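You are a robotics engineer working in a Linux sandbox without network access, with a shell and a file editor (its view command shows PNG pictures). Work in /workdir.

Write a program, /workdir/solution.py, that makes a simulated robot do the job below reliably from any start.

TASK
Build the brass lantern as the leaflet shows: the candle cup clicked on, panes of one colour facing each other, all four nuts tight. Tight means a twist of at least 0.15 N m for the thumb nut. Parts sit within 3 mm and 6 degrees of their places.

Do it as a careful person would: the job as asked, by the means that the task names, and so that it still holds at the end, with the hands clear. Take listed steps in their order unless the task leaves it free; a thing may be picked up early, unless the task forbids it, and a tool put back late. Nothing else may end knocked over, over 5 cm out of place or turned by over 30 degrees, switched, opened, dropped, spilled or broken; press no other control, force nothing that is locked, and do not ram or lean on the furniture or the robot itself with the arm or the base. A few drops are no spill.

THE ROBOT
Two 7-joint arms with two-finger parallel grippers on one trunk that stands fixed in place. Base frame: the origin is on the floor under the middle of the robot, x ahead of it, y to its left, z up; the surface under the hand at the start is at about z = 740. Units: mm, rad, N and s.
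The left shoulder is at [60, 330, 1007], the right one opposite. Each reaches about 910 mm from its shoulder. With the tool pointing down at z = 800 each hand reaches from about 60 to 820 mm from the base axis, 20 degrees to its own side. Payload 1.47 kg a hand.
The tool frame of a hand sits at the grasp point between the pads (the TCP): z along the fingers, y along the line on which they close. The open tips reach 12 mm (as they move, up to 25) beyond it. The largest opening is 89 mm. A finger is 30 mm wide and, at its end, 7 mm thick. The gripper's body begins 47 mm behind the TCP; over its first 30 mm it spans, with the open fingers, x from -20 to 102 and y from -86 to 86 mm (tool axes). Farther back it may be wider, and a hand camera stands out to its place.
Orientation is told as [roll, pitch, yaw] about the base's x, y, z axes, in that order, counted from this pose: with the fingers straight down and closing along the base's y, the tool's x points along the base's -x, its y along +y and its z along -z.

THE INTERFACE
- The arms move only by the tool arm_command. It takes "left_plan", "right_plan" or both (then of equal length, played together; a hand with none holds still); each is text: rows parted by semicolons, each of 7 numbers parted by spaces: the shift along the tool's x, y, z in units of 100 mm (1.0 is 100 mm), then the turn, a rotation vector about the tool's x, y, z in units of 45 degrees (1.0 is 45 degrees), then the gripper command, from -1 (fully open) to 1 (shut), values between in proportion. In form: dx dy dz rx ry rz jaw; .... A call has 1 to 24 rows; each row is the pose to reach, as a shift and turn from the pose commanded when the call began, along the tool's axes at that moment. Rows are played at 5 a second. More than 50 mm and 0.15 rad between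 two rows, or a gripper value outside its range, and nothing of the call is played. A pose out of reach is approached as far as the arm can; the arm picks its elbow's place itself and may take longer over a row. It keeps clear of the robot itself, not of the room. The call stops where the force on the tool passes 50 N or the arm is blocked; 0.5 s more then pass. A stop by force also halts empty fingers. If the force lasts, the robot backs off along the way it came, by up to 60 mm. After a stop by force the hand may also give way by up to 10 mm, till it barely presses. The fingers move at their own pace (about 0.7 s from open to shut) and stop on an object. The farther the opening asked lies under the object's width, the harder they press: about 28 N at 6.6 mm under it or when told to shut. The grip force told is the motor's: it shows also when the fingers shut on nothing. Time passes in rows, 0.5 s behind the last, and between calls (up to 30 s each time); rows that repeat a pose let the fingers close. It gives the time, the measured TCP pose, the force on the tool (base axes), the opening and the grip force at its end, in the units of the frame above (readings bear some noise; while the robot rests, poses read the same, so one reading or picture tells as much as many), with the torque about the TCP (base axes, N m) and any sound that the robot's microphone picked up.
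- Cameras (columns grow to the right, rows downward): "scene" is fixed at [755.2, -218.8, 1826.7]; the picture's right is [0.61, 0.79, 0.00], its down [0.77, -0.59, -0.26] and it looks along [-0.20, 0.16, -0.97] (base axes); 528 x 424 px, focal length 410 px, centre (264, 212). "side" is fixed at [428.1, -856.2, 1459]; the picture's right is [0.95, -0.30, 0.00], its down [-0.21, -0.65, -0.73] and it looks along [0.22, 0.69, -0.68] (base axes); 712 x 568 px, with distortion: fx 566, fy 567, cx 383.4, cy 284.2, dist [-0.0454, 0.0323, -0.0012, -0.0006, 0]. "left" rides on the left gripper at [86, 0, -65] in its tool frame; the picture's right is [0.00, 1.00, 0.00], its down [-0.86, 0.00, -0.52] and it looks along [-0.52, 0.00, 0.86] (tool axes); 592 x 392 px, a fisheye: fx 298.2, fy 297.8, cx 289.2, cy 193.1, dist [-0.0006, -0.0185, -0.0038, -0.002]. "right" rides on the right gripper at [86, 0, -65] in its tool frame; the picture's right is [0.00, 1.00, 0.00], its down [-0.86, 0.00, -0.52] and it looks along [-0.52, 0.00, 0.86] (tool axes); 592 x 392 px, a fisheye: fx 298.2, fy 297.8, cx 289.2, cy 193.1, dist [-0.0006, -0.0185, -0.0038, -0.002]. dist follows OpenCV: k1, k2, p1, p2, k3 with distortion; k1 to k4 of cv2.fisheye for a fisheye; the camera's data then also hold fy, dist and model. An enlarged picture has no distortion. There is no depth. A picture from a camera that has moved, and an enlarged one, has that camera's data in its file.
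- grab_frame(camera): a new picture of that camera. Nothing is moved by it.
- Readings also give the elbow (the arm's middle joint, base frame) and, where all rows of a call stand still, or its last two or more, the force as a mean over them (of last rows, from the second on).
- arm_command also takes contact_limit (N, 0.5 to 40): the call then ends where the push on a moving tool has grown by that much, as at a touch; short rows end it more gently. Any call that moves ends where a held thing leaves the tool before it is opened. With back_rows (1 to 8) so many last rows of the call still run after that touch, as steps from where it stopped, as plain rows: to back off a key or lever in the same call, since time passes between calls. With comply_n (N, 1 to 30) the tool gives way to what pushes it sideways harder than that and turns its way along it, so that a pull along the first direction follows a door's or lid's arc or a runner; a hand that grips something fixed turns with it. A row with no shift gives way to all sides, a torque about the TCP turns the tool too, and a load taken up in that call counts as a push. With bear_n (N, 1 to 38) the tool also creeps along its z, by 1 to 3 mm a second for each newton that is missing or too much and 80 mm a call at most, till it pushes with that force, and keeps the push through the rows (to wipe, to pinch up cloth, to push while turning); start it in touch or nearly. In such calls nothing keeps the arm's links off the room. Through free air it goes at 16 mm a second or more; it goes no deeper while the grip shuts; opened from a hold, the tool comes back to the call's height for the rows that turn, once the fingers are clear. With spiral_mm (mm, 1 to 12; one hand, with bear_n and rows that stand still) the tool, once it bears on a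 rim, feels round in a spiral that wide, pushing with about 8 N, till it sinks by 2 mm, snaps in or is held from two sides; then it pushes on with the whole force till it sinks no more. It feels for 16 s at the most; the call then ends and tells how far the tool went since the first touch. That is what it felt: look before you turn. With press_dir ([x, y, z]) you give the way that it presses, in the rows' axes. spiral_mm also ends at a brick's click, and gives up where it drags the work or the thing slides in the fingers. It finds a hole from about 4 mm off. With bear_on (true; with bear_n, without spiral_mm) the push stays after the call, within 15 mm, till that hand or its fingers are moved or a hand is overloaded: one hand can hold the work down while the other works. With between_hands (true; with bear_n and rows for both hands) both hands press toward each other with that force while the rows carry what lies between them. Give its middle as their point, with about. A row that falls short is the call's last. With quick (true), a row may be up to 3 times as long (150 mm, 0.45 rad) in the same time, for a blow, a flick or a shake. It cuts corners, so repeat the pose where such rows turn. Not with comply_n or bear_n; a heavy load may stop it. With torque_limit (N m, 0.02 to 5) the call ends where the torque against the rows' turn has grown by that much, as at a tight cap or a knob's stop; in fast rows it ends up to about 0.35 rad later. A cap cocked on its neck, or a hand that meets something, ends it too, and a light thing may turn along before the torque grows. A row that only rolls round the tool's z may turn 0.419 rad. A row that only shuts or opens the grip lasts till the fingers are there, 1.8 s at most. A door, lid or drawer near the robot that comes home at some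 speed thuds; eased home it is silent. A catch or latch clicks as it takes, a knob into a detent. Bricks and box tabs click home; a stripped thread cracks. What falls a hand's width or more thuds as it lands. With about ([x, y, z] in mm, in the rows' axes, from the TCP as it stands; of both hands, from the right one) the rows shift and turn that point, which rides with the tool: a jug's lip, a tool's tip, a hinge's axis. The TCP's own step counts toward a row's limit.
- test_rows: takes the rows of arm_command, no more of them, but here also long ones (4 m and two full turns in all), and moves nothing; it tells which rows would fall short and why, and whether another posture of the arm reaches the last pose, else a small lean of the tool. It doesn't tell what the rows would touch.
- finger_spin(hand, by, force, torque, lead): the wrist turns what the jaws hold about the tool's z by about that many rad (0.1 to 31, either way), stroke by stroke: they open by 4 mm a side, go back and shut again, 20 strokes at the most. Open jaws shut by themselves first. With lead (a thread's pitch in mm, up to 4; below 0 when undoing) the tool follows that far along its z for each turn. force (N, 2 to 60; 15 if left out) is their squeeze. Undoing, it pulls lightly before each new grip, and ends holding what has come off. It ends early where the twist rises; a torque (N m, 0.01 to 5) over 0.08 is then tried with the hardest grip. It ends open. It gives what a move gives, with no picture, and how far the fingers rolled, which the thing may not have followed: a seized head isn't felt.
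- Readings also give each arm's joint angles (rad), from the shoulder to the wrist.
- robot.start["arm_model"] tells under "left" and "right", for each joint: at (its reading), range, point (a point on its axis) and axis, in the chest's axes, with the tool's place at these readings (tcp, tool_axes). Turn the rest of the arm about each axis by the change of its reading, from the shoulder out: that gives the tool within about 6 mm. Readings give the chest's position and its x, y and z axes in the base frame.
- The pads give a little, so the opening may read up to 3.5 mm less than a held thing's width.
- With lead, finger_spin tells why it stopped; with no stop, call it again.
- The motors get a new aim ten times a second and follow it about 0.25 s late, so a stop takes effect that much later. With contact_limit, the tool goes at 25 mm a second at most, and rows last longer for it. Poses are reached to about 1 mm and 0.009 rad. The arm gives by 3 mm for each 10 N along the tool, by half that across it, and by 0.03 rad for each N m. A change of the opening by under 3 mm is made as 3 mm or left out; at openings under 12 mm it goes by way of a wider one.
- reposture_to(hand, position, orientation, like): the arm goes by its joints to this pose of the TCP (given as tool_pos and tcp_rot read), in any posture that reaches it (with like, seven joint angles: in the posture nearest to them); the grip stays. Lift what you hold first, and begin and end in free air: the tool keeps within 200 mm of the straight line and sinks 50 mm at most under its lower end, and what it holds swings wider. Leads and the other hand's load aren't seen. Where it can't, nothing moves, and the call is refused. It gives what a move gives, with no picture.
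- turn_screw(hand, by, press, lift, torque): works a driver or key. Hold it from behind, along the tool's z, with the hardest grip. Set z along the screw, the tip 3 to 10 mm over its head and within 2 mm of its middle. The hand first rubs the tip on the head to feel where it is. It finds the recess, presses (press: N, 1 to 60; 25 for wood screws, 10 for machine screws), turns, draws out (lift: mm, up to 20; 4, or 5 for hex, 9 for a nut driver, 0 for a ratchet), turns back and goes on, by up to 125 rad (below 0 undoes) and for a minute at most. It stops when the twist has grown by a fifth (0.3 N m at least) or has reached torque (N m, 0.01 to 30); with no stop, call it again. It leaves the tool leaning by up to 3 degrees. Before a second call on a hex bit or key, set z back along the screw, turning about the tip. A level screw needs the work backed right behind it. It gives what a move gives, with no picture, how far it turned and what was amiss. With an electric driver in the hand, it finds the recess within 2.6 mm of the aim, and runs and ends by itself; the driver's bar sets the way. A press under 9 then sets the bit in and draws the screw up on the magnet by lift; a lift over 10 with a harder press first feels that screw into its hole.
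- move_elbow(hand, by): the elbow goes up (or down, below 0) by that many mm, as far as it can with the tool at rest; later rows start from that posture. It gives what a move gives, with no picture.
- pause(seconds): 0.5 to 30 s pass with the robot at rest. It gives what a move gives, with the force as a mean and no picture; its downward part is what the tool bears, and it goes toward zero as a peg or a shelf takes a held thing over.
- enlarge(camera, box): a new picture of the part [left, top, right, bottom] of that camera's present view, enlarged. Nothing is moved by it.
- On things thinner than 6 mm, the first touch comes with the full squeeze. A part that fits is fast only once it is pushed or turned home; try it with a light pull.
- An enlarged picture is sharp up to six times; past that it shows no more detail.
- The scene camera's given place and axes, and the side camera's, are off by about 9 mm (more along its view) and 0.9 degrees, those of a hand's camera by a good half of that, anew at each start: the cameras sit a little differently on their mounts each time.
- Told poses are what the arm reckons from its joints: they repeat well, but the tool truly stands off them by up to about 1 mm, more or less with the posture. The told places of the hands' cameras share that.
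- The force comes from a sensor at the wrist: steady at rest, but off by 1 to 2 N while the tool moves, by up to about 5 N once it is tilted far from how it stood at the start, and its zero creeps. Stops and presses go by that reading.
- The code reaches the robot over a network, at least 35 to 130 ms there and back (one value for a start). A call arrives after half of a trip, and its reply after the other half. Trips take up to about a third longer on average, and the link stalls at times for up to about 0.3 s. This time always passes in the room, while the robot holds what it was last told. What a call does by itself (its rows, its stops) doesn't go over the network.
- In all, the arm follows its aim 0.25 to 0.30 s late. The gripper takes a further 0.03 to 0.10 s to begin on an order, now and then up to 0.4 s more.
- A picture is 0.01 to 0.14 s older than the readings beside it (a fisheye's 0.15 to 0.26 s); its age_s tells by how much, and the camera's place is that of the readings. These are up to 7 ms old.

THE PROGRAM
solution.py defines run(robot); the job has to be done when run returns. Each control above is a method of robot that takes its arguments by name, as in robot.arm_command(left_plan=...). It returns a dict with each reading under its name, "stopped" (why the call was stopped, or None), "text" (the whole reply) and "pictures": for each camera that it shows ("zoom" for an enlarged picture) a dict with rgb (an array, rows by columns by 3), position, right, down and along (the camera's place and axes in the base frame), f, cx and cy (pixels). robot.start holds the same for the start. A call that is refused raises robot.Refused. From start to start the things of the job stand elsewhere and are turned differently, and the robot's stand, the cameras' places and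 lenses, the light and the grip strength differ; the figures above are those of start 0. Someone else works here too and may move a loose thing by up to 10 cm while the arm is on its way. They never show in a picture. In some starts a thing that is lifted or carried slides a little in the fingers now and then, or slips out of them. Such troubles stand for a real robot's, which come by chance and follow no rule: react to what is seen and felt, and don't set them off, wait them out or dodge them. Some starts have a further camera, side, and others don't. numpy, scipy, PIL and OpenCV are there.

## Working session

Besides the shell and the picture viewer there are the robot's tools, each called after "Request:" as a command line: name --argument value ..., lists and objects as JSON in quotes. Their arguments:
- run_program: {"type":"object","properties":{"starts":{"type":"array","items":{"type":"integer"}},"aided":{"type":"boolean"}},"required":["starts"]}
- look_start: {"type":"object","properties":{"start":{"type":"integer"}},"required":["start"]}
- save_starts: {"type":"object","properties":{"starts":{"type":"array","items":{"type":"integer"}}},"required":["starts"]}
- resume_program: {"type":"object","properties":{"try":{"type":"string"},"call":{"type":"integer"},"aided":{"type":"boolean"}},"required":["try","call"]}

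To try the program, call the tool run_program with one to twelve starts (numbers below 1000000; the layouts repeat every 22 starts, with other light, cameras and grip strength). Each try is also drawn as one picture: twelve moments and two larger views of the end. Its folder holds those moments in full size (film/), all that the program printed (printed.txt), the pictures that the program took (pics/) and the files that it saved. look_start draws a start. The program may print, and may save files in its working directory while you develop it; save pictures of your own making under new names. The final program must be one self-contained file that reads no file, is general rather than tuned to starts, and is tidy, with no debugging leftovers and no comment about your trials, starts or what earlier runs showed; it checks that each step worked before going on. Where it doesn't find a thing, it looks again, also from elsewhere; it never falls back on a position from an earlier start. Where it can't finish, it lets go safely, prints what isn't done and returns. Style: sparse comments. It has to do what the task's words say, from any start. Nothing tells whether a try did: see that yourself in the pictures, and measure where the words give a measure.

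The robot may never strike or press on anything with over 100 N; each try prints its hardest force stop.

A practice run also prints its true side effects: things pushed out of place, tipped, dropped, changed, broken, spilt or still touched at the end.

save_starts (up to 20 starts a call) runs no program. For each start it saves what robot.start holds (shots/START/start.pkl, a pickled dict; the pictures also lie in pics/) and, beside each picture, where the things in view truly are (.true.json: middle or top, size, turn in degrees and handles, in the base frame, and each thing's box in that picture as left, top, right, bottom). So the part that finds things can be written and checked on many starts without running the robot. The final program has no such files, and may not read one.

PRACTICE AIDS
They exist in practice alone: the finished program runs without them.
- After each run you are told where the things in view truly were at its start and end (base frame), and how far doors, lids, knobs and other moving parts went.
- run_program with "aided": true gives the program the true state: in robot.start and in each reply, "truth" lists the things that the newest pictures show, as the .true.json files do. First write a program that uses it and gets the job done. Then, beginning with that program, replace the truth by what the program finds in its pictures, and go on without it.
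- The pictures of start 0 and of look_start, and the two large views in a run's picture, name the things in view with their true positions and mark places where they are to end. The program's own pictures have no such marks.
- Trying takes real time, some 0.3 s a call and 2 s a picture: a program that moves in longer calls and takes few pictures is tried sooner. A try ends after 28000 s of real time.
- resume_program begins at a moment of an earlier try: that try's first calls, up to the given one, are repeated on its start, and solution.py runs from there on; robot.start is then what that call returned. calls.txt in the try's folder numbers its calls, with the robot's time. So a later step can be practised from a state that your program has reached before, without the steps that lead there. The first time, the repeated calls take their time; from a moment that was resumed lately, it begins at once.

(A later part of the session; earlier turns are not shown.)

```bash
cd /workdir; cat src/d_fit.py src/e_hand.py
```

```text
# ---------------------------------------------------------------- pictures

LENS_TILT = 31.2 * DEG
LENS = frame((86, 0, -65), np.array([[0, 1, 0], [-np.cos(LENS_TILT), 0, -np.sin(LENS_TILT)],
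                                     [-np.sin(LENS_TILT), 0, np.cos(LENS_TILT)]]).T)


def told_pose(picture):
    return rigid(frame(picture["position"], np.array([picture["right"], picture["down"], picture["along"]]).T))


class View:
    """A hand camera's picture; lens is the camera's told pose on the tool, mount its true one relative to that."""

    def __init__(self, picture, lens, mount, opening=89.0, table=None):
        self.rgb = np.ascontiguousarray(picture["rgb"])
        self.focal = np.array([picture["f"], picture.get("fy", picture["f"])])
        self.centre = np.array([picture["cx"], picture["cy"]]) - 0.5
        self.dist = picture["dist"] if picture.get("model") == "fisheye" else None
        self.told = told_pose(picture)
        self.tool, self.pose = self.told @ inv(lens), self.told @ mount
        self.table, self.fingers = table, [(finger_shape(round(opening)), self.tool)]
        self.maps = {}

    @property
    def eye(self):
        return self.pose[:3, 3]

    def bend(self, angle):
        return 1 + angle ** 2 * np.polyval(self.dist[::-1], angle ** 2)

    def project(self, points):
        v = (points - self.eye) @ self.pose[:3, :3]
        if self.dist is None:
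            return v[..., :2] / np.maximum(v[..., 2:], 1e-3) * self.focal + self.centre
        r = np.hypot(v[..., :1], v[..., 1:2]) + 1e-9
        angle = np.minimum(np.arctan2(r, v[..., 2:]), 1.4)
        return v[..., :2] / r * angle * self.bend(angle) * self.focal + self.centre

    def rays(self, pixels):
        """Directions in the camera's axes."""
        x = (pixels - self.centre) / self.focal
        if self.dist is None:
            return unit(np.c_[x, np.ones(len(x))])
        angle = r = norm(x, axis=1, keepdims=True)
        for _ in range(10):
            angle = r / self.bend(angle)
        return np.c_[unit(x) * np.sin(angle), np.cos(angle)]

    def inside(self, pixels, margin=3):
        within = ((pixels > margin) & (pixels < np.array(self.rgb.shape[1::-1]) - 1 - margin)).all(-1)
        return within if self.dist is None else within & (norm(pixels - self.centre, axis=-1) < 0.97 * self.focal[0])

    def silhouette(self, shape, pose):
        mask = np.zeros(self.rgb.shape[:2], np.uint8)
        for _, _, corners in shape.solids:
            cv2.fillConvexPoly(mask, cv2.convexHull(self.project(apply(pose, corners)).round().astype(np.int32)), 1)
        return cv2.dilate(mask, np.ones((5, 5), np.uint8)) > 0

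    def image(self, level):
        if level not in self.maps:
            self.maps[level] = (cv2.pyrDown(self.image(level - 1)) if level
                                else cv2.GaussianBlur(self.rgb.astype(np.float32), (0, 0), 0.7))
        return self.maps[level]

    def grain(self, level):
        """Edge direction per pixel, as a doubled angle whose length saturates with contrast."""
        if ("grain", level) not in self.maps:
            gx, gy = (cv2.Sobel(self.image(level), cv2.CV_32F, *d, scale=1 / 8) for d in ((1, 0), (0, 1)))
            xx, xy, yy = (gx * gx).sum(2), (gx * gy).sum(2), (gy * gy).sum(2)
            field = np.dstack([xx - yy, 2 * xy]) / (xx + yy + 60)[..., None]
            self.maps["grain", level] = cv2.GaussianBlur(field, (0, 0), 0.6)
        return self.maps["grain", level]


def lookup(image, pixels):
    flat = pixels.astype(np.float32).reshape(len(pixels), -1, 2)
    values = cv2.remap(image, flat, None, cv2.INTER_LINEAR, borderMode=cv2.BORDER_REPLICATE)
    return values.reshape(pixels.shape[:-1] + image.shape[2:])


class Edges:
    """The edge points of a shape that a view shows, and how they move when the shape does."""

    def __init__(self, view, shape, pose, others=(), most=400):
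        self.view = view
        eye = apply(inv(pose), view.eye)
        sight = eye - shape.points
        left, right = (sight * shape.left).sum(1) > 0, (sight * shape.right).sum(1) > 0
        index = np.flatnonzero(np.where(shape.smooth, left ^ right, left | right))
        points = apply(pose, shape.points[index])
        pixels = view.project(points)
        step = view.project(points + 0.1 * shape.tangents[index] @ pose[:3, :3].T) - pixels
        keep = np.flatnonzero(view.inside(pixels))
        length = np.cumsum(norm(step[keep], axis=1))
        if len(keep):
            stride = max(length[-1] / most, np.percentile(np.diff(length, prepend=0), 80))
            keep = keep[np.diff(length // stride, prepend=-1) > 0]
        keep = keep[~shape.hides(eye, shape.points[index[keep]])]
        self.whole = len(keep)
        ray = apply(pose, shape.middle) - view.eye
        for other, where in [*view.fingers, *others]:
            offset = apply(where, other.middle) - view.eye
            if len(keep) and norm(np.cross(offset, unit(ray))) < other.radius + shape.radius:
                back = inv(where)
                keep = keep[~other.hides(apply(back, view.eye), apply(back, points[keep]))]
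        self.index, self.points, self.pixels = index[keep], points[keep], pixels[keep]
        self.along = unit(step[keep])
        self.across = self.along[:, ::-1] * [1, -1]
        self.rate = np.stack([view.project(self.points + 0.1 * a) - self.pixels for a in (X, Y, Z)], 2) / 0.1
        self.scale = np.median(norm(self.rate, axis=(1, 2))) / 2 ** 0.5 if len(keep) else 1.0

    def motion(self, pivot):
        """Pixel shift per step along, and per turn about, the axes of the pivot frame."""
        swing = np.cross((self.points - pivot[:3, 3])[:, None], self.rate)
        return np.concatenate([self.rate @ pivot[:3, :3], swing @ pivot[:3, :3]], 2)

    def level(self, blur):
        return int(np.clip(np.round(np.log2(blur * self.scale)), 0, 4))

    def agreement(self, blur, pixels=None):
        level = self.level(blur)
        field = lookup(self.view.grain(level), (self.pixels[None] if pixels is None else pixels) / 2 ** level)
        nx, ny = self.across.T
        return field[..., 0] * (nx * nx - ny * ny) + field[..., 1] * (2 * nx * ny)

    def offsets(self, reach):
        """Signed pixel distances to the likeliest edge across each point, and a trust in each."""
        level = self.level(reach / 4)
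        size = 2 ** level
        reach = max(reach * self.scale / size, 1.5)
        steps = np.arange(-np.ceil(reach) - 2, np.ceil(reach) + 2.1, 0.5)
        grid = (self.pixels[:, None, None] / size + steps[:, None, None] * self.across[:, None, None]
                + np.array([-1.5, 0, 1.5])[:, None] * self.along[:, None, None])
        profile = lookup(self.view.image(level), grid).mean(2)
        slope = norm(profile[:, 2:] - profile[:, :-2], axis=2)
        before, middle, after = slope[:, :-2], slope[:, 1:-1], slope[:, 2:]
        steps = steps[2:-2]
        trust = middle ** 2 / (middle ** 2 + 36) * ((middle >= before) & (middle > after))
        merit = trust * middle ** 0.25 * np.exp(-(steps / reach) ** 2)
        best = np.arange(len(merit)), merit.argmax(1)
        fine = 0.25 * (after[best] - before[best]) / np.maximum(2 * middle[best] - before[best] - after[best], 1e-6)
        return (steps[best[1]] + np.clip(fine, -0.5, 0.5)) * size, trust[best]


class Fit:
    """Fits a shape's pose to views. spread: the prior's deviations along and about the pivot's axes."""

    def __init__(self, shape, pose, views, others, spread, pivot=None):
        self.shape, self.views, self.others = shape, views, others
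        self.spread = np.array(spread, float) * [1, 1, 1, DEG, DEG, DEG]
        self.pivot = frame(apply(pose, shape.middle)) if pivot is None else pivot
        self.first, self.step = pose, np.zeros(6)
        self.score = 0.0

    @property
    def pose(self):
        return self.pivot @ frame(self.step[:3], rot(self.step[3:])) @ inv(self.pivot) @ self.first

    def edges(self, most):
        found = [Edges(view, self.shape, self.pose, self.others, most) for view in self.views]
        pivot = self.pivot @ shift(*self.step[:3])
        return [(e, e.motion(pivot)) for e in found if len(e.index) > 5]

    def search(self, blur, count=1200):
        """Random search over the prior's range, narrowing round the best few."""
        edges = self.edges(160)
        if not edges:
            return self
        width = np.minimum(2.5 * self.spread, 1e3)
        fine = np.minimum(self.spread, blur * np.r_[1, 1, 1, [1.5 / self.shape.radius] * 3])
        tries = RANDOM.uniform(-1, 1, (count, 6)) * width - self.step
        tries[0] = 0
        for blur, width in ((blur, fine), (blur / 2, fine / 2), (blur / 3, fine / 4), (blur / 4, fine)):
            score = sum(e.agreement(blur, e.pixels + (m @ tries.T).transpose(2, 0, 1)).sum(1) for e, m in edges)
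            score /= sum(len(e.index) for e, _ in edges)
            score -= 0.003 * (((self.step + tries) / (self.spread + 1e-9)) ** 2).sum(1)
            best = tries[np.argsort(-score)[:12]]
            tries = np.vstack([best, np.repeat(best, 24, 0) + RANDOM.normal(size=(288, 6)) * width])
        self.step, self.score = self.step + best[0], score.max()
        return self

    def refine(self, reaches=(1.5, 1.0, 0.6, 0.4)):
        for reach in reaches:
            rows, misses, trusts = [], [], []
            for e, motion in self.edges(500):
                offset, trust = e.offsets(reach)
                noise = 0.4 + 0.25 * reach * e.scale
                rows.append((e.across[:, :, None] * motion).sum(1) * self.spread / noise)
                misses.append(offset / noise)
                trusts.append(trust)
            if not rows:
                self.score = 0.0
                return self
            rows, misses, trusts = np.vstack(rows), np.concatenate(misses), np.concatenate(trusts)
            now, change = self.step / (self.spread + 1e-12), np.zeros(6)
            for _ in range(6):
                weight = 0.25 * trusts / (1 + (misses - rows @ change) ** 2 / 2) ** 2
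                normal = rows.T @ (rows * weight[:, None]) + np.eye(6)
                change = np.linalg.solve(normal, rows.T @ (weight * misses) - now)
            self.step = self.step + change * self.spread
            self.doubt = np.sqrt(np.diag(inv(normal))) * self.spread
        edges = [e for e, _ in self.edges(500)]
        enough = max(sum(len(e.index) for e in edges), 0.4 * sum(e.whole for e in edges), 30)
        self.score = sum(e.agreement(0.3).sum() for e in edges) / enough
        return self


# ---------------------------------------------------------------- hands

DOWN = np.diag([1.0, -1.0, -1.0])
WIDEST = 88.9


def tool_pose(p, swing, lean=(0, 0, 0)):
    """Fingers down and the camera towards the heading swing, then leant by a level rotation vector."""
    return frame(p, rot(lean) @ rot(Z * swing) @ DOWN)


def swing_and_lean(T, near):
    lean = between(-Z, T[:3, 2])
    return near + wrap(heading(rot(-lean) @ T[:3, 0]) - near), lean


class Mishap(Exception):
    """Something that a new look and another try may put right; part is a thing whose place is in doubt."""

    def __init__(self, text, part=None):
        super().__init__(text)
        self.part = part


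class NoWay(Mishap):
    """No grasp takes the part from where it is to where it is wanted."""


class Hand:
    def __init__(self, robot, name, readings):
        self.robot, self.name, self.readings = robot, name, readings
        self.side = 1 if name == "left" else -1
        self.shoulder = np.array(readings["chest position"]) + robot.start["arm_model"][name]["point"][0]
        self.camera = robot.start["pictures"][name]
        self.lenses = [inv(self.pose) @ told_pose(self.camera)]
        self.mount, self.table = np.eye(4), None
        self.width, self.load, self.grasp = WIDEST, None, None
        self.aim, self.drift, self.role = self.pose, 1.0, "working"

    def call(self, control, **arguments):
        reply = getattr(self.robot, control)(**arguments)
        self.readings.update(reply)
        return reply

    def read(self, what):
        return np.array(self.readings[f"{self.name}_{what}"], float)

    @property
    def pose(self):
        R = Rotation.from_euler("xyz", self.read("tcp_rot")).as_matrix() @ np.diag([-1.0, 1, -1])
        return frame(self.read("tool_pos"), R)

    @property
    def opening(self):
        return float(self.read("opening"))

    @property
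    def lens(self):
        return rigid(np.mean(self.lenses, 0))

    @property
    def in_hand(self):
        return inv(self.grasp.pose)

    def wound(self, outward):
        """Whether a joint is on its way to its stop, or would be if the arm reached outward."""
        base, lean, upper, _, forearm, bend, _ = self.read("joint angles")
        return max(abs(base) - 0.4, abs(upper) - 0.4, abs(forearm)) > 1.8 or bend < -0.3 or (
            outward and lean < 0 and abs(upper) > 0.45)

    def bearing(self, T):
        return heading(T[:3, 3] - self.shoulder)

    def posture(self, T):
        """With the elbow up: the reach to spare in mm, the wrist's bend and roll, and the forearm's twist."""
        z = T[..., :3, 2]
        forearm = flange = T[..., :3, 3] - 247 * z - self.shoulder
        for _ in range(3):
            out = unit(forearm - dot(forearm, z)[..., None] * z)
            wrist = flange - 76 * out
            reach, way = norm(wrist, axis=-1, keepdims=True), unit(wrist)
            drop = np.arccos(np.minimum((351 ** 2 + reach ** 2 - 298 ** 2) / (702 * reach), 1)) + 12.75 * DEG
            forearm = np.cos(drop) * way - np.sin(drop) * unit(Z - way * way[..., 2:])
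        roll = np.arctan2(dot(out, T[..., :3, 1]), dot(out, T[..., :3, 0]))
        bend = dot(forearm, z)
        twist = dot(unit(z - bend[..., None] * forearm), unit(forearm * forearm[..., 2:] - Z))
        return 649 - reach[..., 0], np.arccos(np.clip(bend, -1, 1)), roll, np.arccos(np.clip(twist, -1, 1))

    def strain(self, T):
        """How awkward a pose is; infinite if the arm can't take it."""
        spare, bend, roll, twist = self.posture(T)
        lean = np.arccos(np.clip(-T[..., 2, 2], -1, 1))
        cost = (lean ** 2 + 0.3 * (np.maximum(40 - spare, 0) / 30) ** 2 + 2 * np.maximum(0.45 - bend, 0)
                + 0.02 * roll ** 2 + 0.3 * np.maximum(abs(roll) - 2, 0) + 0.5 * np.maximum(twist - 1.1, 0))
        possible = (spare > 5) & (abs(roll) < 2.55) & (abs(bend - 1.2) < 1) & (twist < 1.6) & (lean < 1.4)
        return np.where(possible, cost, np.inf)

    def within_reach(self, T):
        for _ in range(40):
            if self.posture(T)[0] > 8:
                break
            T = frame(5 * unit((self.shoulder - T[:3, 3]) * [1, 1, 0])) @ T
        return T

    def path(self, goals, stride, sweep, start=None):
        """Poses through the goals; the wrist never rolls across its end stop."""
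        last = self.aim if start is None else start
        _, _, _, _, forearm, _, wrist = self.read("joint angles")
        roll = self.posture(last)[2] if start is not None or abs(forearm) > 1.2 else self.side * wrist
        swing, lean = swing_and_lean(last, self.bearing(last) + roll)
        poses = []
        for goal in goals:
            to_swing, to_lean = swing_and_lean(goal, self.bearing(goal) + self.posture(goal)[2])
            way = goal[:3, 3] - last[:3, 3]
            count = int(1.25 * max(norm(way) / stride, (abs(to_swing - swing) + norm(to_lean - lean)) / sweep)) + 1
            for t in np.arange(1, count + 1) / count:
                t -= 0.25 * np.sin(2 * np.pi * t) / (2 * np.pi)
                poses.append(tool_pose(last[:3, 3] + way * t, swing + (to_swing - swing) * t, lean + (to_lean - lean) * t))
            last, swing, lean = goal, to_swing, to_lean
        return poses

    def rows(self, poses):
        steps = [inv(self.aim) @ T for T in poses]
        jaw = np.clip(1 - 2 * self.width / WIDEST, -1, 1)
        text = ";".join(" ".join(f"{v:.5f}" for v in (*s[:3, 3] / 100, *rotvec(s) / (np.pi / 4), jaw)) for s in steps)
        return {self.name + "_plan": text}

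    def play(self, poses, **options):
        stopped = self.call("arm_command", **self.rows(poses), **options)["stopped"]
        miss = inv(poses[-1]) @ self.pose
        if not stopped and norm(miss[:3, 3]) + 100 * norm(rotvec(miss)) > 8 + norm(self.read("force")):
            stopped = "fell short"
        self.aim, self.drift = (self.pose, 1.0) if stopped else (poses[-1], self.drift)
        return stopped

    def settle(self):
        """Rows count from the commanded pose, which is never told; at rest in free air the measured one shows it."""
        miss = inv(self.aim) @ self.pose
        self.aim = self.aim @ frame(self.drift * miss[:3, 3], rot(self.drift * rotvec(miss)))
        self.drift = max(self.drift / (1 + self.drift), 0.25)

    def move(self, *goals, stride=45, sweep=0.14, still=1, **options):
        """Goes through the goals; tells why it was stopped, if it was."""
        poses = self.path(goals, stride, sweep)
        poses += poses[-1:] * still
        for part in np.array_split(np.array(poses), -(-len(poses) // 24)):
            stopped = self.play(part, **options)
            if stopped:
                return stopped
        if still:
            self.settle()
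        return None

    def grip(self, width):
        self.width = width
        self.play([self.aim])
        return self.opening

    def act(self, control, **arguments):
        """A control that moves this hand by itself."""
        reply = self.call(control, hand=self.name, **arguments)
        self.aim, self.drift = self.pose, 1.0
        return reply

    def unwind(self):
        """Takes up the plainest posture, high over the hand's own side of the table."""
        for bearing in (0.25, 0.6):
            position = self.shoulder + rot(Z * self.side * bearing) @ (560, 0, 45)
            with suppress(self.robot.Refused):
                return self.act("reposture_to", position=position.tolist(), like=[-bearing, 0.3, 0, 2.2, 0, 1.4, 0],
                                orientation=[0, 0, wrap(self.side * bearing + np.pi)])["stopped"]
        return None

    def outlook(self, T):
        """The view from a tool pose, for its geometry only."""
        right, down, along, position = (T @ LENS)[:3].T
        return View(dict(self.camera, position=position, right=right, down=down, along=along), LENS, self.mount)

    def picture(self, points=None, margin=8):
        """The camera's whole view, or an enlarged one of the given points."""
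        if points is None:
            picture = self.call("grab_frame", camera=self.name)["pictures"][self.name]
        else:
            pixels = self.outlook(self.pose).project(np.asarray(points))
            size = np.array(self.camera["rgb"].shape[1::-1])
            low, high = np.clip(pixels.min(0) - margin, 0, size - 60), np.clip(pixels.max(0) + margin, 60, size)
            grow = np.maximum(60 - (high - low), 0) / 2
            box = [int(v) for v in (*np.maximum(low - grow, 0), *np.minimum(high + grow, size))]
            picture = self.call("enlarge", camera=self.name, box=box)["pictures"]["zoom"]
        self.lenses.append(inv(self.pose) @ told_pose(picture))
        return View(picture, self.lens, self.mount, self.opening, self.table)


def calibrate(views, lens):
    """The camera's mount, from the open fingers' outline and from features that the views have in common."""
    mean = copy(views[0])
    mean.rgb = np.mean([view.rgb for view in views], 0).astype(np.uint8)
    mean.pose, mean.fingers, mean.maps = lens, [], {}
    fingers = Fit(finger_outline(), np.eye(4), [mean], [], (6, 5, 7, 0.6, 0.6, 0.6), frame()).search(5, 4000).search(2).refine()
    seen, told = (inv(lens) @ fingers.pose)[:3, 3], inv(lens)[:3, 3]

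    sift = cv2.SIFT_create(contrastThreshold=0.02, enable_precise_upscale=True)
    features, pairs = [], []
    for view in views:
        keys, looks = sift.detectAndCompute(cv2.cvtColor(view.rgb, cv2.COLOR_RGB2GRAY), None)
        features.append((np.array([key.pt for key in keys]), looks))
    for i, (pixels, looks) in enumerate(features):
        for j, (pixels2, looks2) in enumerate(features[:i]):
            matches = [(a.queryIdx, a.trainIdx) for a, b in cv2.BFMatcher().knnMatch(looks, looks2, k=2)
                       if a.distance < 0.8 * b.distance]
            a, b = np.array(matches, int).reshape(-1, 2).T
            moved = norm(pixels[a] - pixels2[b], axis=1) > 4
            pairs.append((i, j, views[i].rays(pixels[a[moved]]), views[j].rays(pixels2[b[moved]])))

    def misses(x):
        poses = [view.told @ frame(x[:3] + d[:3], rot(x[3:6] + d[3:])) for view, d in zip(views, x[6:].reshape(-1, 6))]
        out = []
        for i, j, a, b in pairs:
            a, b, base = a @ poses[i][:3, :3].T, b @ poses[j][:3, :3].T, poses[j][:3, 3] - poses[i][:3, 3]
            one, two = np.cross(base, a), np.cross(base, b)
            out.append(300 * (one * b).sum(1) / np.sqrt((one ** 2 + two ** 2).sum(1)))
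        return np.concatenate(out)

    def cost(x, noise):
        miss = misses(x) / noise
        held = (x[:3] + rot(x[3:6]) @ seen - told) / 0.2 * (fingers.score > 0.6)
        return np.r_[np.sign(miss) * np.sqrt(np.log1p(miss ** 2)), x / prior, held]

    prior = np.r_[5, 5, 5, 0.01, 0.01, 0.01, np.tile([0.5, 0.5, 0.5, 0.001, 0.001, 0.001], len(views))]
    x = np.zeros(len(prior))
    for noise in (5, 1.5, 0.6):
        x = least_squares(cost, x, x_scale=prior, args=(noise,), max_nfev=15).x
    mount = frame(x[:3], rot(x[3:6]))
    mean.pose = lens @ mount
    fingers = Fit(finger_outline(), np.eye(4), [mean], [], (1, 1, 1, 0.05, 0.05, 0.05), frame()).search(1).refine()
    return inv(lens) @ inv(fingers.pose) @ lens @ mount if fingers.score > 0.6 else mount
```

```bash
cd /workdir; cat src/f_find.py
```

```text
# ---------------------------------------------------------------- finding things

# How each kind can rest: (tilt, the turn about the vertical after which it looks the same), in degrees.
RESTS = {
    "foot": [(0, 90)], "lantern": [(0, 360)], "roof": [(0, 90)],
    "cup": [(0, 0), (180, 0), (90, 360)], "candle": [(0, 0), (90, 360)], "post": [(0, 90), (90, 180)],
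    "panel": [(0, 180), (90, 180)], "pane": [(0, 180), (90, 180)], "nut": [(0, 0), (90, 360), (143.6, 360)],
}
ROUND, SHEETS, TRAYS = ("cup", "candle", "nut"), ("panel", "pane"), ("board", "rack")
WORK_AREA = np.array([(440, -720), (900, 580)], float)


class Part:
    """A loose part is propped if it leans on others. One in the lantern has a seat, in the foot's frame,
    and stands by rise over it; the cup and the nuts are home only once they are fast."""

    def __init__(self, kind, colour, pose=np.eye(4), shape=None):
        self.kind, self.colour, self.pose, self.shape = kind, colour, pose, shape or SHAPES[kind]
        self.score, self.propped, self.seat, self.rise, self.fast = 0.0, False, None, 0.0, False

    def at(self, pose):
        return Part(self.kind, self.colour, pose, self.shape)

    @property
    def middle(self):
        return apply(self.pose, self.shape.middle)

    @property
    def corners(self):
        return apply(self.pose, self.shape.corners)

    @property
    def home(self):
        return self.seat is not None and self.rise == 0 and (self.fast or self.kind not in ("cup", "nut"))

    @property
    def flipped(self):
        return self.pose @ frame(self.shape.middle) @ turn(X, np.pi) @ frame(-self.shape.middle)

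    @property
    def gripped(self):
        """The pose once the fingers have shut: a sheet that leans in its slot straightens."""
        leans = self.kind in SHEETS and self.pose[2, 2] > 0.985 and not self.propped
        return upright(self.pose, 7) if leans else self.pose

    @property
    def twins(self):
        """The poses that describe the part equally well; sheets and posts have no top end of their own."""
        return [T for T in (self.pose, self.flipped) if T[2, 2] > -0.5] if self.kind in (*SHEETS, "post") else [self.pose]

    def distance(self, points):
        return self.shape.distance(apply(inv(self.pose), points))

    def fit(self, views, others, spread, pivot=None):
        """A fit to the views; spread is along and about the pivot's axes, upright ones if none is given."""
        if pivot is None:
            pivot = frame(self.middle) @ turn(Z, heading(self.pose[:3, 0]))
        spread = np.array(spread, float)
        if self.kind in ROUND:
            spread[3:][abs(self.pose[:3, 2] @ pivot[:3, :3]) > 0.9] = 0
        hiding = [(part.shape, part.pose) for part in others if part is not self]
        return Fit(self.shape, self.pose, views, hiding, spread, pivot)


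def resting(part, tilt, yaw):
    """The pose that has the part's middle over the origin and its lowest point at height 0."""
    T = turn(Z, yaw * DEG) @ turn(X, tilt * DEG) @ shift(*-part.shape.middle)
    return shift(z=-apply(T, part.shape.corners)[:, 2].min()) @ T


def rests(part):
    if part.kind in TRAYS:
        return [resting(part, 0, yaw) for yaw in range(-20, 21, 2)]
    step = min(400 / part.shape.radius, 24)
    return [resting(part, tilt, yaw) for tilt, period in RESTS[part.kind] for yaw in np.arange(0, period or 1, step)]


def table_colour(views):
    grid = np.mgrid[500:820:8, -600:500:8, TABLE:TABLE + 1].reshape(3, -1).T
    pixels = [view.project(grid) for view in views]
    seen = np.vstack([lookup(view.image(0), p[view.inside(p)]) for view, p in zip(views, pixels)])
    seen = seen[np.argsort((seen[:, 0] + 8) / (seen[:, 1] + 8))]
    return np.median(seen[len(seen) // 20:len(seen) // 3], 0)


def colours(rgb, table):
    """Which pixels have which colour, judged against the table's own."""
    r, g, b = np.moveaxis(np.log((rgb + 8) / (table + 8)), -1, 0)
    warm, red = r - b, r - g
    return {
        "brass": (warm > 1.08) & (red < 0.27 + 0.22 * warm) & (red > 0.12 + 0.17 * warm),
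        "orange": (warm > 0.8) & (red > 0.3 + 0.21 * warm) & (r > -0.05),
        "dark": (warm > 0.5) & (red > 0.2 + 0.27 * warm) & (r < -0.1),
        "white": (warm > 0.25) & (warm < 0.68) & (red < 0.08 + 0.5 * warm) & (r > 0.1),
        "blue": (warm < 0.55) & (red > 0.09 + 0.5 * warm),
        "wood": (warm > 0.68) & (warm < 1.08) & (red < 0.2 + 0.3 * warm),
        "table": (abs(warm) < 0.17) & (abs(red - 0.5 * warm) < 0.07),
    }


class Survey:
    """For each point of a grid over the table, the share of the views that show each colour there."""
    STEP, RISE = 3, 6

    def __init__(self, views, area):
        self.views = views
        (x0, y0), (x1, y1) = area
        self.grid = np.moveaxis(np.mgrid[x0:x1:self.STEP, y0:y1:self.STEP], 0, -1)
        self.layers, self.labels = {}, []
        for view in views:
            masks = colours(view.image(0), view.table)
            self.names = list(masks)
            label = np.select(list(masks.values()), range(2, len(masks) + 2), 1).astype(np.uint8)
            label[~view.inside(np.moveaxis(np.indices(label.shape)[::-1], 0, -1))] = 0
            label[view.silhouette(*view.fingers[0])] = 0
            self.labels.append(label)

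    def level(self, z):
        return max(round((z - TABLE - 2) / self.RISE), 0)

    def share(self, colour, level):
        if level not in self.layers:
            points = np.dstack([self.grid, np.full(self.grid.shape[:2], TABLE + 2 + level * self.RISE)])
            seen = np.array([cv2.remap(label, view.project(points).astype(np.float32), None, cv2.INTER_NEAREST)
                             for view, label in zip(self.views, self.labels)])
            count = np.float32(0.7) + (seen > 0).sum(0, np.float32)
            self.layers[level] = {name: (seen == i + 2).sum(0, np.float32) / count for i, name in enumerate(self.names)}
        return self.layers[level][colour]

    def covered(self, parts, margin):
        """The cells of the grid that lie under or near the parts."""
        mask = np.zeros(self.grid.shape[:2], np.uint8)
        for part in parts:
            mask |= self.cells(part.corners)
        return cv2.distanceTransform(1 - mask, cv2.DIST_L2, 5) <= margin / self.STEP

    def table_outline(self):
        """The corners of the table, as far as the views show it."""
        top = cv2.morphologyEx((self.share("table", 0) > 0.5).astype(np.uint8), cv2.MORPH_OPEN, np.ones((5, 5), np.uint8))
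        return cv2.convexHull(self.grid[top > 0].astype(np.float32))[:, 0]

    def cells(self, outline):
        mask = np.zeros(self.grid.shape[:2], np.uint8)
        cells = np.round((outline[:, :2] - self.grid[0, 0]) / self.STEP).astype(np.int32)
        return cv2.fillConvexPoly(mask, cv2.convexHull(cells[:, ::-1].copy()), 1)

    def table_top(self, outline, parts):
        """Places on the table, and how far each is from its edge and from things that are no part of the job."""
        top = (self.share("table", 0) > 0.3) | self.covered(parts, 30)
        top = cv2.morphologyEx(top.astype(np.uint8), cv2.MORPH_CLOSE, np.ones((9, 9), np.uint8))
        margins = cv2.distanceTransform(np.pad(top * self.cells(outline), 1), cv2.DIST_L2, 5)[1:-1:2, 1:-1:2] * self.STEP
        places = self.grid[::2, ::2][margins > 0]
        return np.c_[places, np.full(len(places), TABLE)], margins[margins > 0]

    def match(self, shape, shares, pose):
        """How well the colour fills the part's outline, and stops there, at each place of the grid."""
        points = apply(pose, shape.points[np.linspace(0, len(shape.points) - 1, 61).astype(int)])
        outward = points - apply(pose, shape.middle)
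        total = 0
        for weight, probes in ((1, points - 2.5 * unit(outward)), (-0.7, points + 7 * unit(outward * [1, 1, 0]))):
            for probe in probes:
                cells = -np.round(probe[:2] / self.STEP).astype(int)
                total = total + weight * np.roll(shares(self.level(probe[2])), cells, (0, 1))
        return total / len(points)

    def find(self, sample, count, known, outline):
        """Up to so many parts like the sample that are not among the known ones, the surest first."""
        poses = [shift(z=TABLE if sample.kind in TRAYS else TABLE + 5) @ pose for pose in rests(sample)]
        free = ~self.covered([part for part in known if part.colour == sample.colour], 5)
        shares = lru_cache(lambda level: self.share(sample.colour, level) * free)
        matches = np.array([self.match(sample.shape, shares, pose) for pose in poses])
        best = matches.max(0) * free * self.cells(outline) * np.interp(self.grid[..., 0], (810, 920), (1, 0.4))
        found = []
        for _ in range(count + 12):
            cell = np.unravel_index(best.argmax(), best.shape)
            if best[cell] < 0.06 or sum(part.score > 0.38 + 0.5 * best[cell] for part in found) >= count:
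                break
            near = norm(self.grid - self.grid[cell], axis=2)
            scores, places = matches[:, near < 10], self.grid[near < 10]
            guesses = [sample.at(shift(*places[scores[i].argmax()]) @ poses[i])
                       for i in np.argsort(-scores.max(1))[:12 if sample.kind in ROUND else 4]]
            part = self.confirm(guesses, known + found)
            if part:
                part.score += 0.5 * best[cell]
                found.append(part)
                best[self.covered([part], 6)] = 0
            best[near < 18] = 0
        return sorted(found, key=lambda part: -part.score)[:count]

    def unexplained(self, colour, known):
        """The shares of a colour at all levels, leaving out what the known parts show or hide."""
        rest = copy(self)
        rest.layers, rest.labels = {}, [label.copy() for label in self.labels]
        for (view, label), part in product(zip(self.views, rest.labels), known):
            if part.kind not in TRAYS:
                label[view.silhouette(part.shape, part.pose) & ((label != self.names.index(colour) + 2) | (part.colour == colour))] = 0
        return np.dstack([rest.share(colour, level) for level in range(self.level(TABLE + 230))])

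    def tumbled(self, sample, hints, known, outline):
        """Parts like the sample in any pose, as when one leans on others; hints are parts found at rest."""
        volume, spacing = self.unexplained(sample.colour, known), np.array([self.STEP, self.STEP, self.RISE])
        origin, shape = np.r_[self.grid[0, 0], TABLE + 2], sample.shape
        points = shape.points[np.linspace(0, len(shape.points) - 1, 61).astype(int)] - shape.middle
        probes = np.vstack([points - 2.5 * unit(points), points + 7 * unit(points)])

        def match(places, turns):
            at = places[:, None] + probes @ turns.transpose(0, 2, 1)
            shares = map_coordinates(volume, np.moveaxis((at - origin) / spacing, -1, 0), order=1, mode="nearest")
            return shares @ np.repeat((1, -0.7), 61) / 61 - 0.03 * np.maximum(TABLE - 1 - at[:, :61, 2].min(1), 0)

        peaks = gaussian_filter(np.maximum(volume - 0.4, 0), shape.radius / 4 / spacing) * self.cells(outline)[..., None]
        guesses = [hint.pose for hint in hints]
        for _ in range(4):
            place = origin + spacing * np.unravel_index(peaks.argmax(), peaks.shape)
            peaks[norm(self.grid - place[:2], axis=2) < shape.radius + 10] = 0
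            if len(self.showing(place)) > 2:
                guesses += [T @ shift(*-shape.middle) for T in swarm(match, place, shape.radius)]
        found, lean = [], min(250 / shape.radius, 8)
        for guess in map(sample.at, guesses):
            views = self.showing(guess.middle)
            fit = guess.fit(views, known, (3, 3, 3, lean, lean, lean), guess.pose @ frame(shape.middle))
            part = sample.at(fit.search(2.5, 600).refine((2.5, 1.5, 1)).pose)
            part.score = fit.score + 0.5 * match(part.middle[None], part.pose[None, :3, :3])[0] - 0.06
            part.score, part.propped = part.score - 0.03 * max(sunk(part, known) - 2.5, 0), True
            if fit.score > 0.3 and len(views) > 2:
                found.append(part)
        return found

    def showing(self, point, within=np.inf):
        """The nearest views that have the point in them."""
        views = [view for view in self.views if view.inside(view.project(point), 15) and norm(view.eye - point) < within]
        return sorted(views, key=lambda view: norm(view.eye - point))[:5]

    def confirm(self, guesses, known):
        guesses = [guess for guess in guesses if not any(overlap(guess, part) for part in known)]
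        if not guesses:
            return None
        part = likeliest(guesses, self.showing(guesses[0].middle), known, (2.5, 1.5, 1))
        return part if part.score > 0.25 else None


def swarm(match, place, radius, groups=8, size=300):
    """Well matching poses near a place; the groups narrow down apart, so that look-alike poses survive."""
    turns = Rotation.from_quat(RANDOM.normal(size=(groups * size, 4)))
    places = place + RANDOM.normal(size=(groups * size, 3)) * radius / 5
    for width in np.geomspace(radius / 6, 0.6, 14):
        order = np.argsort(-match(places, turns.as_matrix()).reshape(groups, size))
        parents = np.repeat(order[:, :size // 30] + size * np.arange(groups)[:, None], 30)
        noise = RANDOM.normal(size=(len(parents), 6)) * width
        noise[::30] = 0
        places, turns = places[parents] + noise[:, :3], Rotation.from_rotvec(noise[:, 3:] * 2 / radius) * turns[parents]
    return [frame(p, R) for p, R in zip(places[::size], turns.as_matrix()[::size])]


def ground(points, known):
    """The height of the table, or of the board or rack on it, under each point."""
    level = np.array(points) * [1, 1, 0] + [0, 0, TABLE + 4]
    height = np.full(len(level), TABLE)
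    for tray in known:
        if tray.kind in TRAYS:
            size = tray.shape.corners.max(0)[:2]
            height[(abs(apply(inv(tray.pose), level)[:, :2]) < size).all(1)] = BOARD
    return height


def sunk(part, known):
    return (ground(part.corners, known) - part.corners[:, 2]).max() if part.kind not in TRAYS else 0


def likeliest(guesses, views, known, reaches):
    """Sets each guess on the ground and fits it; one that lies across an edge may lean."""
    fits = []
    for guess in guesses:
        heights = ground(guess.corners, known) if guess.kind not in TRAYS else np.array([TABLE])
        across = np.ptp(heights) > 0
        if not across or abs(sunk(guess, known)) > 2.5:
            guess.pose = shift(z=heights.mean() - guess.corners[:, 2].min()) @ guess.pose
        lean = 220 / guess.shape.radius if across else 2.5 if guess.kind in SHEETS else 1
        turned = min(200 / guess.shape.radius, 8)
        fits.append(guess.fit(views, known, (3, 3, 3 if across else 1, lean, lean, turned)).search(reaches[0], 400))
    parts = []
    for fit in sorted(fits, key=lambda fit: -fit.score)[:4]:
        part = guesses[0].at(fit.refine(reaches).pose)
        if part.kind in TRAYS:
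            part.pose = shift(*part.pose[:2, 3], TABLE) @ turn(Z, heading(part.pose[:3, 0]))
        free = not any(overlap(part, other) for other in known)
        part.score = free * (fit.score - 0.03 * max(abs(sunk(part, known)) - 2.5, 0))
        parts.append(part)
    return max(parts, key=lambda part: part.score)


def overlap(a, b):
    if b.kind == "board" and a.kind in ("nut", "cup"):
        return norm(apply(inv(b.pose), a.middle)[:2] - RING) < 16
    if norm(a.middle - b.middle) > a.shape.radius + b.shape.radius or (a.kind in TRAYS) != (b.kind in TRAYS):
        return False
    points = a.middle + 0.7 * (apply(a.pose, a.shape.points[::5]) - a.middle)
    return (b.distance(points) < (-1 if b.kind == "foot" else 1)).mean() > 0.15


STOCK = {("board", "wood"): 1, ("rack", "wood"): 1, ("foot", "brass"): 1, ("roof", "brass"): 1, ("post", "dark"): 4,
         ("candle", "white"): 1, ("pane", "blue"): 2, ("pane", "orange"): 2, ("panel", "brass"): 4,
         ("cup", "brass"): 1, ("nut", "brass"): 4}
LOOKALIKES = ("cup", "nut")
```

```bash
cd /workdir; cat src/g_plan.py
```

```text
# ---------------------------------------------------------------- planning

# A way to grip a part: the place between the fingers, with z towards the wrist and y the closing direction; the
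# width there; the turns about z and y; how far the fingertips reach past the place, and stand aside of it; a cost.
Hold = namedtuple("Hold", "place width step pitches reaches asides cost")
Grasp = namedtuple("Grasp", "pose width opening")
ANY = (*range(-160, 161, 10), -5, 5)
ON_END = turn(X, np.pi / 2)
ON_FACE = [turn(X, side * np.pi / 2) @ shift(z=1.5) for side in (1, -1)]


def sheet_holds(height, depth):
    """By the faces at the top, by the faces at an end, and across the edges where the sheet lies flat."""
    return ([Hold(shift(z=height - depth), 3, 180, ANY, (depth, depth - 6), (0, 7, -7), 0)]
            + [Hold(shift(x, 0, height / 2), 3, 180, range(0, 360, 15), (4,), (0,), 0.6) for x in (-34, 34)]
            + [Hold(shift(x, 0, height / 2) @ face, height, 180, (0, 20, -20, 35, -35, 45, -45, 55, -55), (0,), (15, -15),
                    0.5 + abs(x) / 100) for x in (-22, 0, 22) for face in ON_FACE])


HOLDS = {
    "cup": [Hold(shift(z=19), 27, 15, ANY, (7, 4), (0, 7, -7), 0),
            Hold(shift(z=5), 38, 15, range(0, 360, 15), (6, 2), (0, 7, -7), 0.8)],
    "candle": [Hold(shift(z=46), 21, 15, ANY, (12, 7, 3), (0, 7, -7), 0),
               Hold(shift(z=16), 21, 30, range(0, 360, 15), (7,), (0,), 1)],
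    "post": [Hold(shift(z=96), 18, 90, ANY, (14, 7, 2), (0, 7, -7), 0),
             Hold(shift(z=55), 18, 90, range(0, 360, 15), (6, 0), (0,), 1)],
    "panel": sheet_holds(36, 9), "pane": sheet_holds(72, 12),
    "roof": [Hold(shift(z=58), 24, 15, (0, 5, -5, 10, -10, 20, -20), (9,), (0,), 0)],
    "nut": [Hold(shift(z=18), 24.8, 15, ANY, (9, 6, 3), (0, 3.5, -3.5, 7, -7), 0),
            Hold(shift(z=16.5) @ ON_END, 33, 180, range(0, 360, 10), (7, 4), (0, 7, -7), 1)],
}


@lru_cache(maxsize=None)
def grasps(kind):
    """Tool poses in the part's own frame, with the widths, openings and costs that go with them."""
    poses, facts = [], []
    for hold in HOLDS[kind]:
        arounds = np.array([hold.place @ tool_pose((0, 0, 0), angle * DEG) for angle in range(0, 360, hold.step)])
        for pitch, reach, aside in product(hold.pitches, hold.reaches, hold.asides):
            if abs(pitch) >= 30 or not aside or hold.cost:
                turned = arounds @ turn(Y, pitch * DEG) @ shift(aside, 0, reach - tip_depth(hold.width))
                for room, cramped in ((30, 0), (16, 0.2), (8, 0.45)) if hold.width < 5 else ((16, 0), (8, 0.25)):
                    cost = hold.cost + 0.03 * (hold.reaches[0] - reach) + 0.015 * abs(aside) + cramped
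                    poses.append(turned)
                    facts += [(hold.width, round(max(hold.width + room, 13)), cost)] * len(turned)
    return np.vstack(poses), *np.array(facts).T


def released(width, opening):
    return round(min(opening, width + 16))


def alike(kind, pose):
    """The poses in which the part is just as well placed."""
    step = 15 if kind in ROUND else 180 if kind in SHEETS else 90
    return [pose @ turn(Z, angle * DEG) for angle in range(0, 360, step)]


def clearance(shape, pose, parts):
    """Roughly the gap between a shape and the parts; the ground may come a little nearer."""
    points = apply(pose, shape.hull)
    gap = points[:, 2].min() - TABLE + 1.5
    for part in parts:
        near = points[norm(points - part.middle, axis=1) < part.shape.radius + 30]
        if len(near) and near[:, 2].min() < part.corners[:, 2].max() + 40:
            theirs = apply(inv(pose) @ part.pose, part.shape.hull)
            gap = min(gap, min(part.distance(near).min(), shape.distance(theirs).min()) + 1.5 * (part.kind in TRAYS))
    return gap


def approach_room(opening, pose, parts):
    """The least gap that the open gripper has on its way in."""
    room = np.inf
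    for back in np.linspace(0, HOVER, 5):
        if room > 1.5:
            room = min(room, clearance(gripper_shape(round(opening)), pose @ shift(z=-back), parts))
    return room


def lowest(poses, widths):
    """The height of the gripper's lowest point at each pose."""
    heights = np.zeros(poses.shape[:-2])
    for width in np.unique(widths):
        corners = gripper_shape(round(width)).corners
        rows = poses[..., widths == width, 2, :]
        heights[..., widths == width] = (rows[..., :3] @ corners[ConvexHull(corners).vertices].T).min(-1) + rows[..., 3]
    return heights


def plan(hand, part, targets, rises, parts, allowed=None, extra=0.0, tries=0):
    """The easiest (cost, grasp, target) that takes the part to one of the targets, or None.

    rises: the heights over the target at which the hand has to be able to hold it.
    allowed tells which grasps may be used, extra is each target's own cost.
    After failed tries it asks for more room and adds a random cost, so as to go another way."""
    held, others, targets = hand.load is part, [other for other in parts if other is not part], np.array(targets)
    poses, widths, openings, costs = (np.array([v]) for v in (*hand.grasp, 0.0)) if held else grasps(part.kind)
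    picks = part.gripped @ poses
    usable = allowed(poses) if allowed else np.ones(len(poses), bool)
    if not held:
        usable &= (abs(picks[:, 2, 1]) < 0.7) & (lowest(picks, widths) > ground(part.corners, parts).min() + 1)
        costs = costs + np.maximum.reduce([hand.strain(T) for T in (picks, picks @ shift(z=-HOVER), shift(z=LIFT) @ picks)])
    index = np.flatnonzero(usable & np.isfinite(costs))
    places = targets[:, None] @ poses[index]
    possible = (abs(places[..., 2, 1]) < 0.2) & (places[..., 2, 2] < -0.15)
    possible &= lowest(places, widths[index]) > ground(targets[:, :3, 3], parts)[:, None] + 1
    totals = np.full(possible.shape, np.inf)
    totals[possible] = np.maximum.reduce([hand.strain(shift(z=rise) @ places[possible]) for rise in (0, *rises)])
    totals += costs[index] + np.reshape(extra, (-1, 1)) + 0.15 * tries * RANDOM.random(len(index))

    @lru_cache(maxsize=None)
    def room_to_pick(i):
        return 10 if held else approach_room(openings[i], picks[i], parts)

    @lru_cache(maxsize=None)
    def hidden(i):
        eye = (picks[i] @ shift(z=-HOVER) @ LENS)[:3, 3]
        points = apply(part.pose, part.shape.points[::len(part.shape.points) // 40])
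        return np.any([other.shape.hides(*(apply(inv(other.pose), p) for p in (eye, points))) for other in others
                       if norm(other.middle - part.middle) < 200] + [np.zeros(len(points))], 0).mean()

    best, checks = None, 0
    for flat in np.argsort(totals, axis=None):
        k, j = np.unravel_index(flat, totals.shape)
        i = index[j]
        if not totals[k, j] < (best[0] if best else np.inf) or checks + room_to_pick.cache_info().currsize > 900:
            break
        room, shape = room_to_pick(i), gripper_shape(released(widths[i], openings[i]))
        for rise in (0, 25):
            if room >= 2.5:
                room, checks = min(room, clearance(shape, shift(z=rise) @ places[k, j], others)), checks + 1
        if room >= 2.5:
            cost = totals[k, j] + 0.1 * (1 + tries) * max(5 - room, 0) + 1.5 * max(hidden(i) - 0.3, 0) * (not held)
            if not best or cost < best[0]:
                best = cost, Grasp(poses[i], widths[i], round(openings[i])), targets[k]
    return best


def pushes(hands, part, parts):
    """The level pushes (hand, first pose, step, strain) for which the shut fingers and the part have room."""
    others, fingers = [other for other in parts if other is not part], gripper_shape(0)
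    points = apply(part.pose, part.shape.hull) - part.middle
    snug = min(clearance(part.shape, shift(z=1) @ part.pose, others), 1) - 1.5
    for angle in heading(part.pose[:3, 0 if part.kind in SHEETS else 2]) + np.arange(0, 360, 22.5) * DEG:
        way = rot(Z * angle) @ X
        steps = list(takewhile(lambda step: clearance(part.shape, frame(step + Z) @ part.pose, others) > snug,
                               np.outer(np.arange(10, 161, 10), way)))[1::2]
        lane = points[abs(points @ np.cross(Z, way)) < 16]
        rear = (lane @ way).min()
        height = part.middle[2] + lane[lane @ way < rear + 4, 2].min()
        for hand, quarter, lean, depth in product(hands, range(4), (0, 25), (-3, 1)) if steps else ():
            tips = part.middle + (rear - (21, 14)[quarter % 2]) * way
            first = tool_pose(tips, angle + quarter * np.pi / 2, lean * DEG * np.cross(Z, rot(Z * hand.bearing(frame(tips))) @ -X))
            first = first @ shift(z=-tip_depth(0))
            first = shift(z=max(height + depth, TABLE - 1) - apply(first, fingers.corners)[:, 2].min()) @ first
            if np.isfinite(hand.strain(first)) and clearance(fingers, shift(z=2.5) @ first, parts) > 2.5:
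                for step in takewhile(lambda step: clearance(fingers, frame(step + 2.5 * Z) @ first, others) > 2.5, steps):
                    yield hand, first, step, hand.strain(first) + hand.strain(frame(step) @ first) + 0.2 * depth


def viewpoint(at, swing, raised, distance=320):
    """The tool pose whose camera looks at a place on the table."""
    T = tool_pose((0, 0, 0), swing * DEG) @ turn(Y, raised * DEG)
    camera = T @ LENS
    return frame(np.array([*at[:2], TABLE]) - distance * camera[:3, 2] - camera[:3, 3], T[:3, :3])


def lookouts(hand, foot):
    """Tool poses on the hand's own side from which its camera sees the lantern and what is held over it."""
    scene = apply(foot, [(x, y, z) for x, y in 1.3 * RODS for z in (0, 230)])
    found = []
    for around, roll, aside, up in product(range(70, 121, 10), range(-90, 91, 15), (-25, 0, 25), (0, 12)):
        back = rot(Z * hand.side * around * DEG) @ rot(-Y * 36 * DEG)
        camera = frame(foot[:3, 3] + 130 * Z + 420 * back[:, 0], back @ np.array([Y, -Z, -X]).T)
        T = camera @ turn(Z, roll * DEG) @ turn(Y, aside * DEG) @ turn(X, -up * DEG) @ inv(LENS)
        view = hand.outlook(T)
        pixels = view.project(scene)
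        if view.inside(pixels, 5).all() and pixels[:, 1].max() < 280 and norm((T - foot)[:2, 3]) > 260:
            found.append(T)
    return np.array(found)


HOVER, LIFT = 55, 35
VIEWPOINTS = {
    "right": [((640, -300), -100, 10), ((660, -480), -20, 22), ((690, -330), 0, 35), ((640, -380), 90, 10),
              ((660, -140), 30, 28), ((650, -30), -60, 15)],
    "left": [((640, 280), 100, 10), ((660, 380), 10, 22), ((690, 250), 0, 35), ((640, 280), -90, 10),
             ((660, 60), -30, 28)],
}
```

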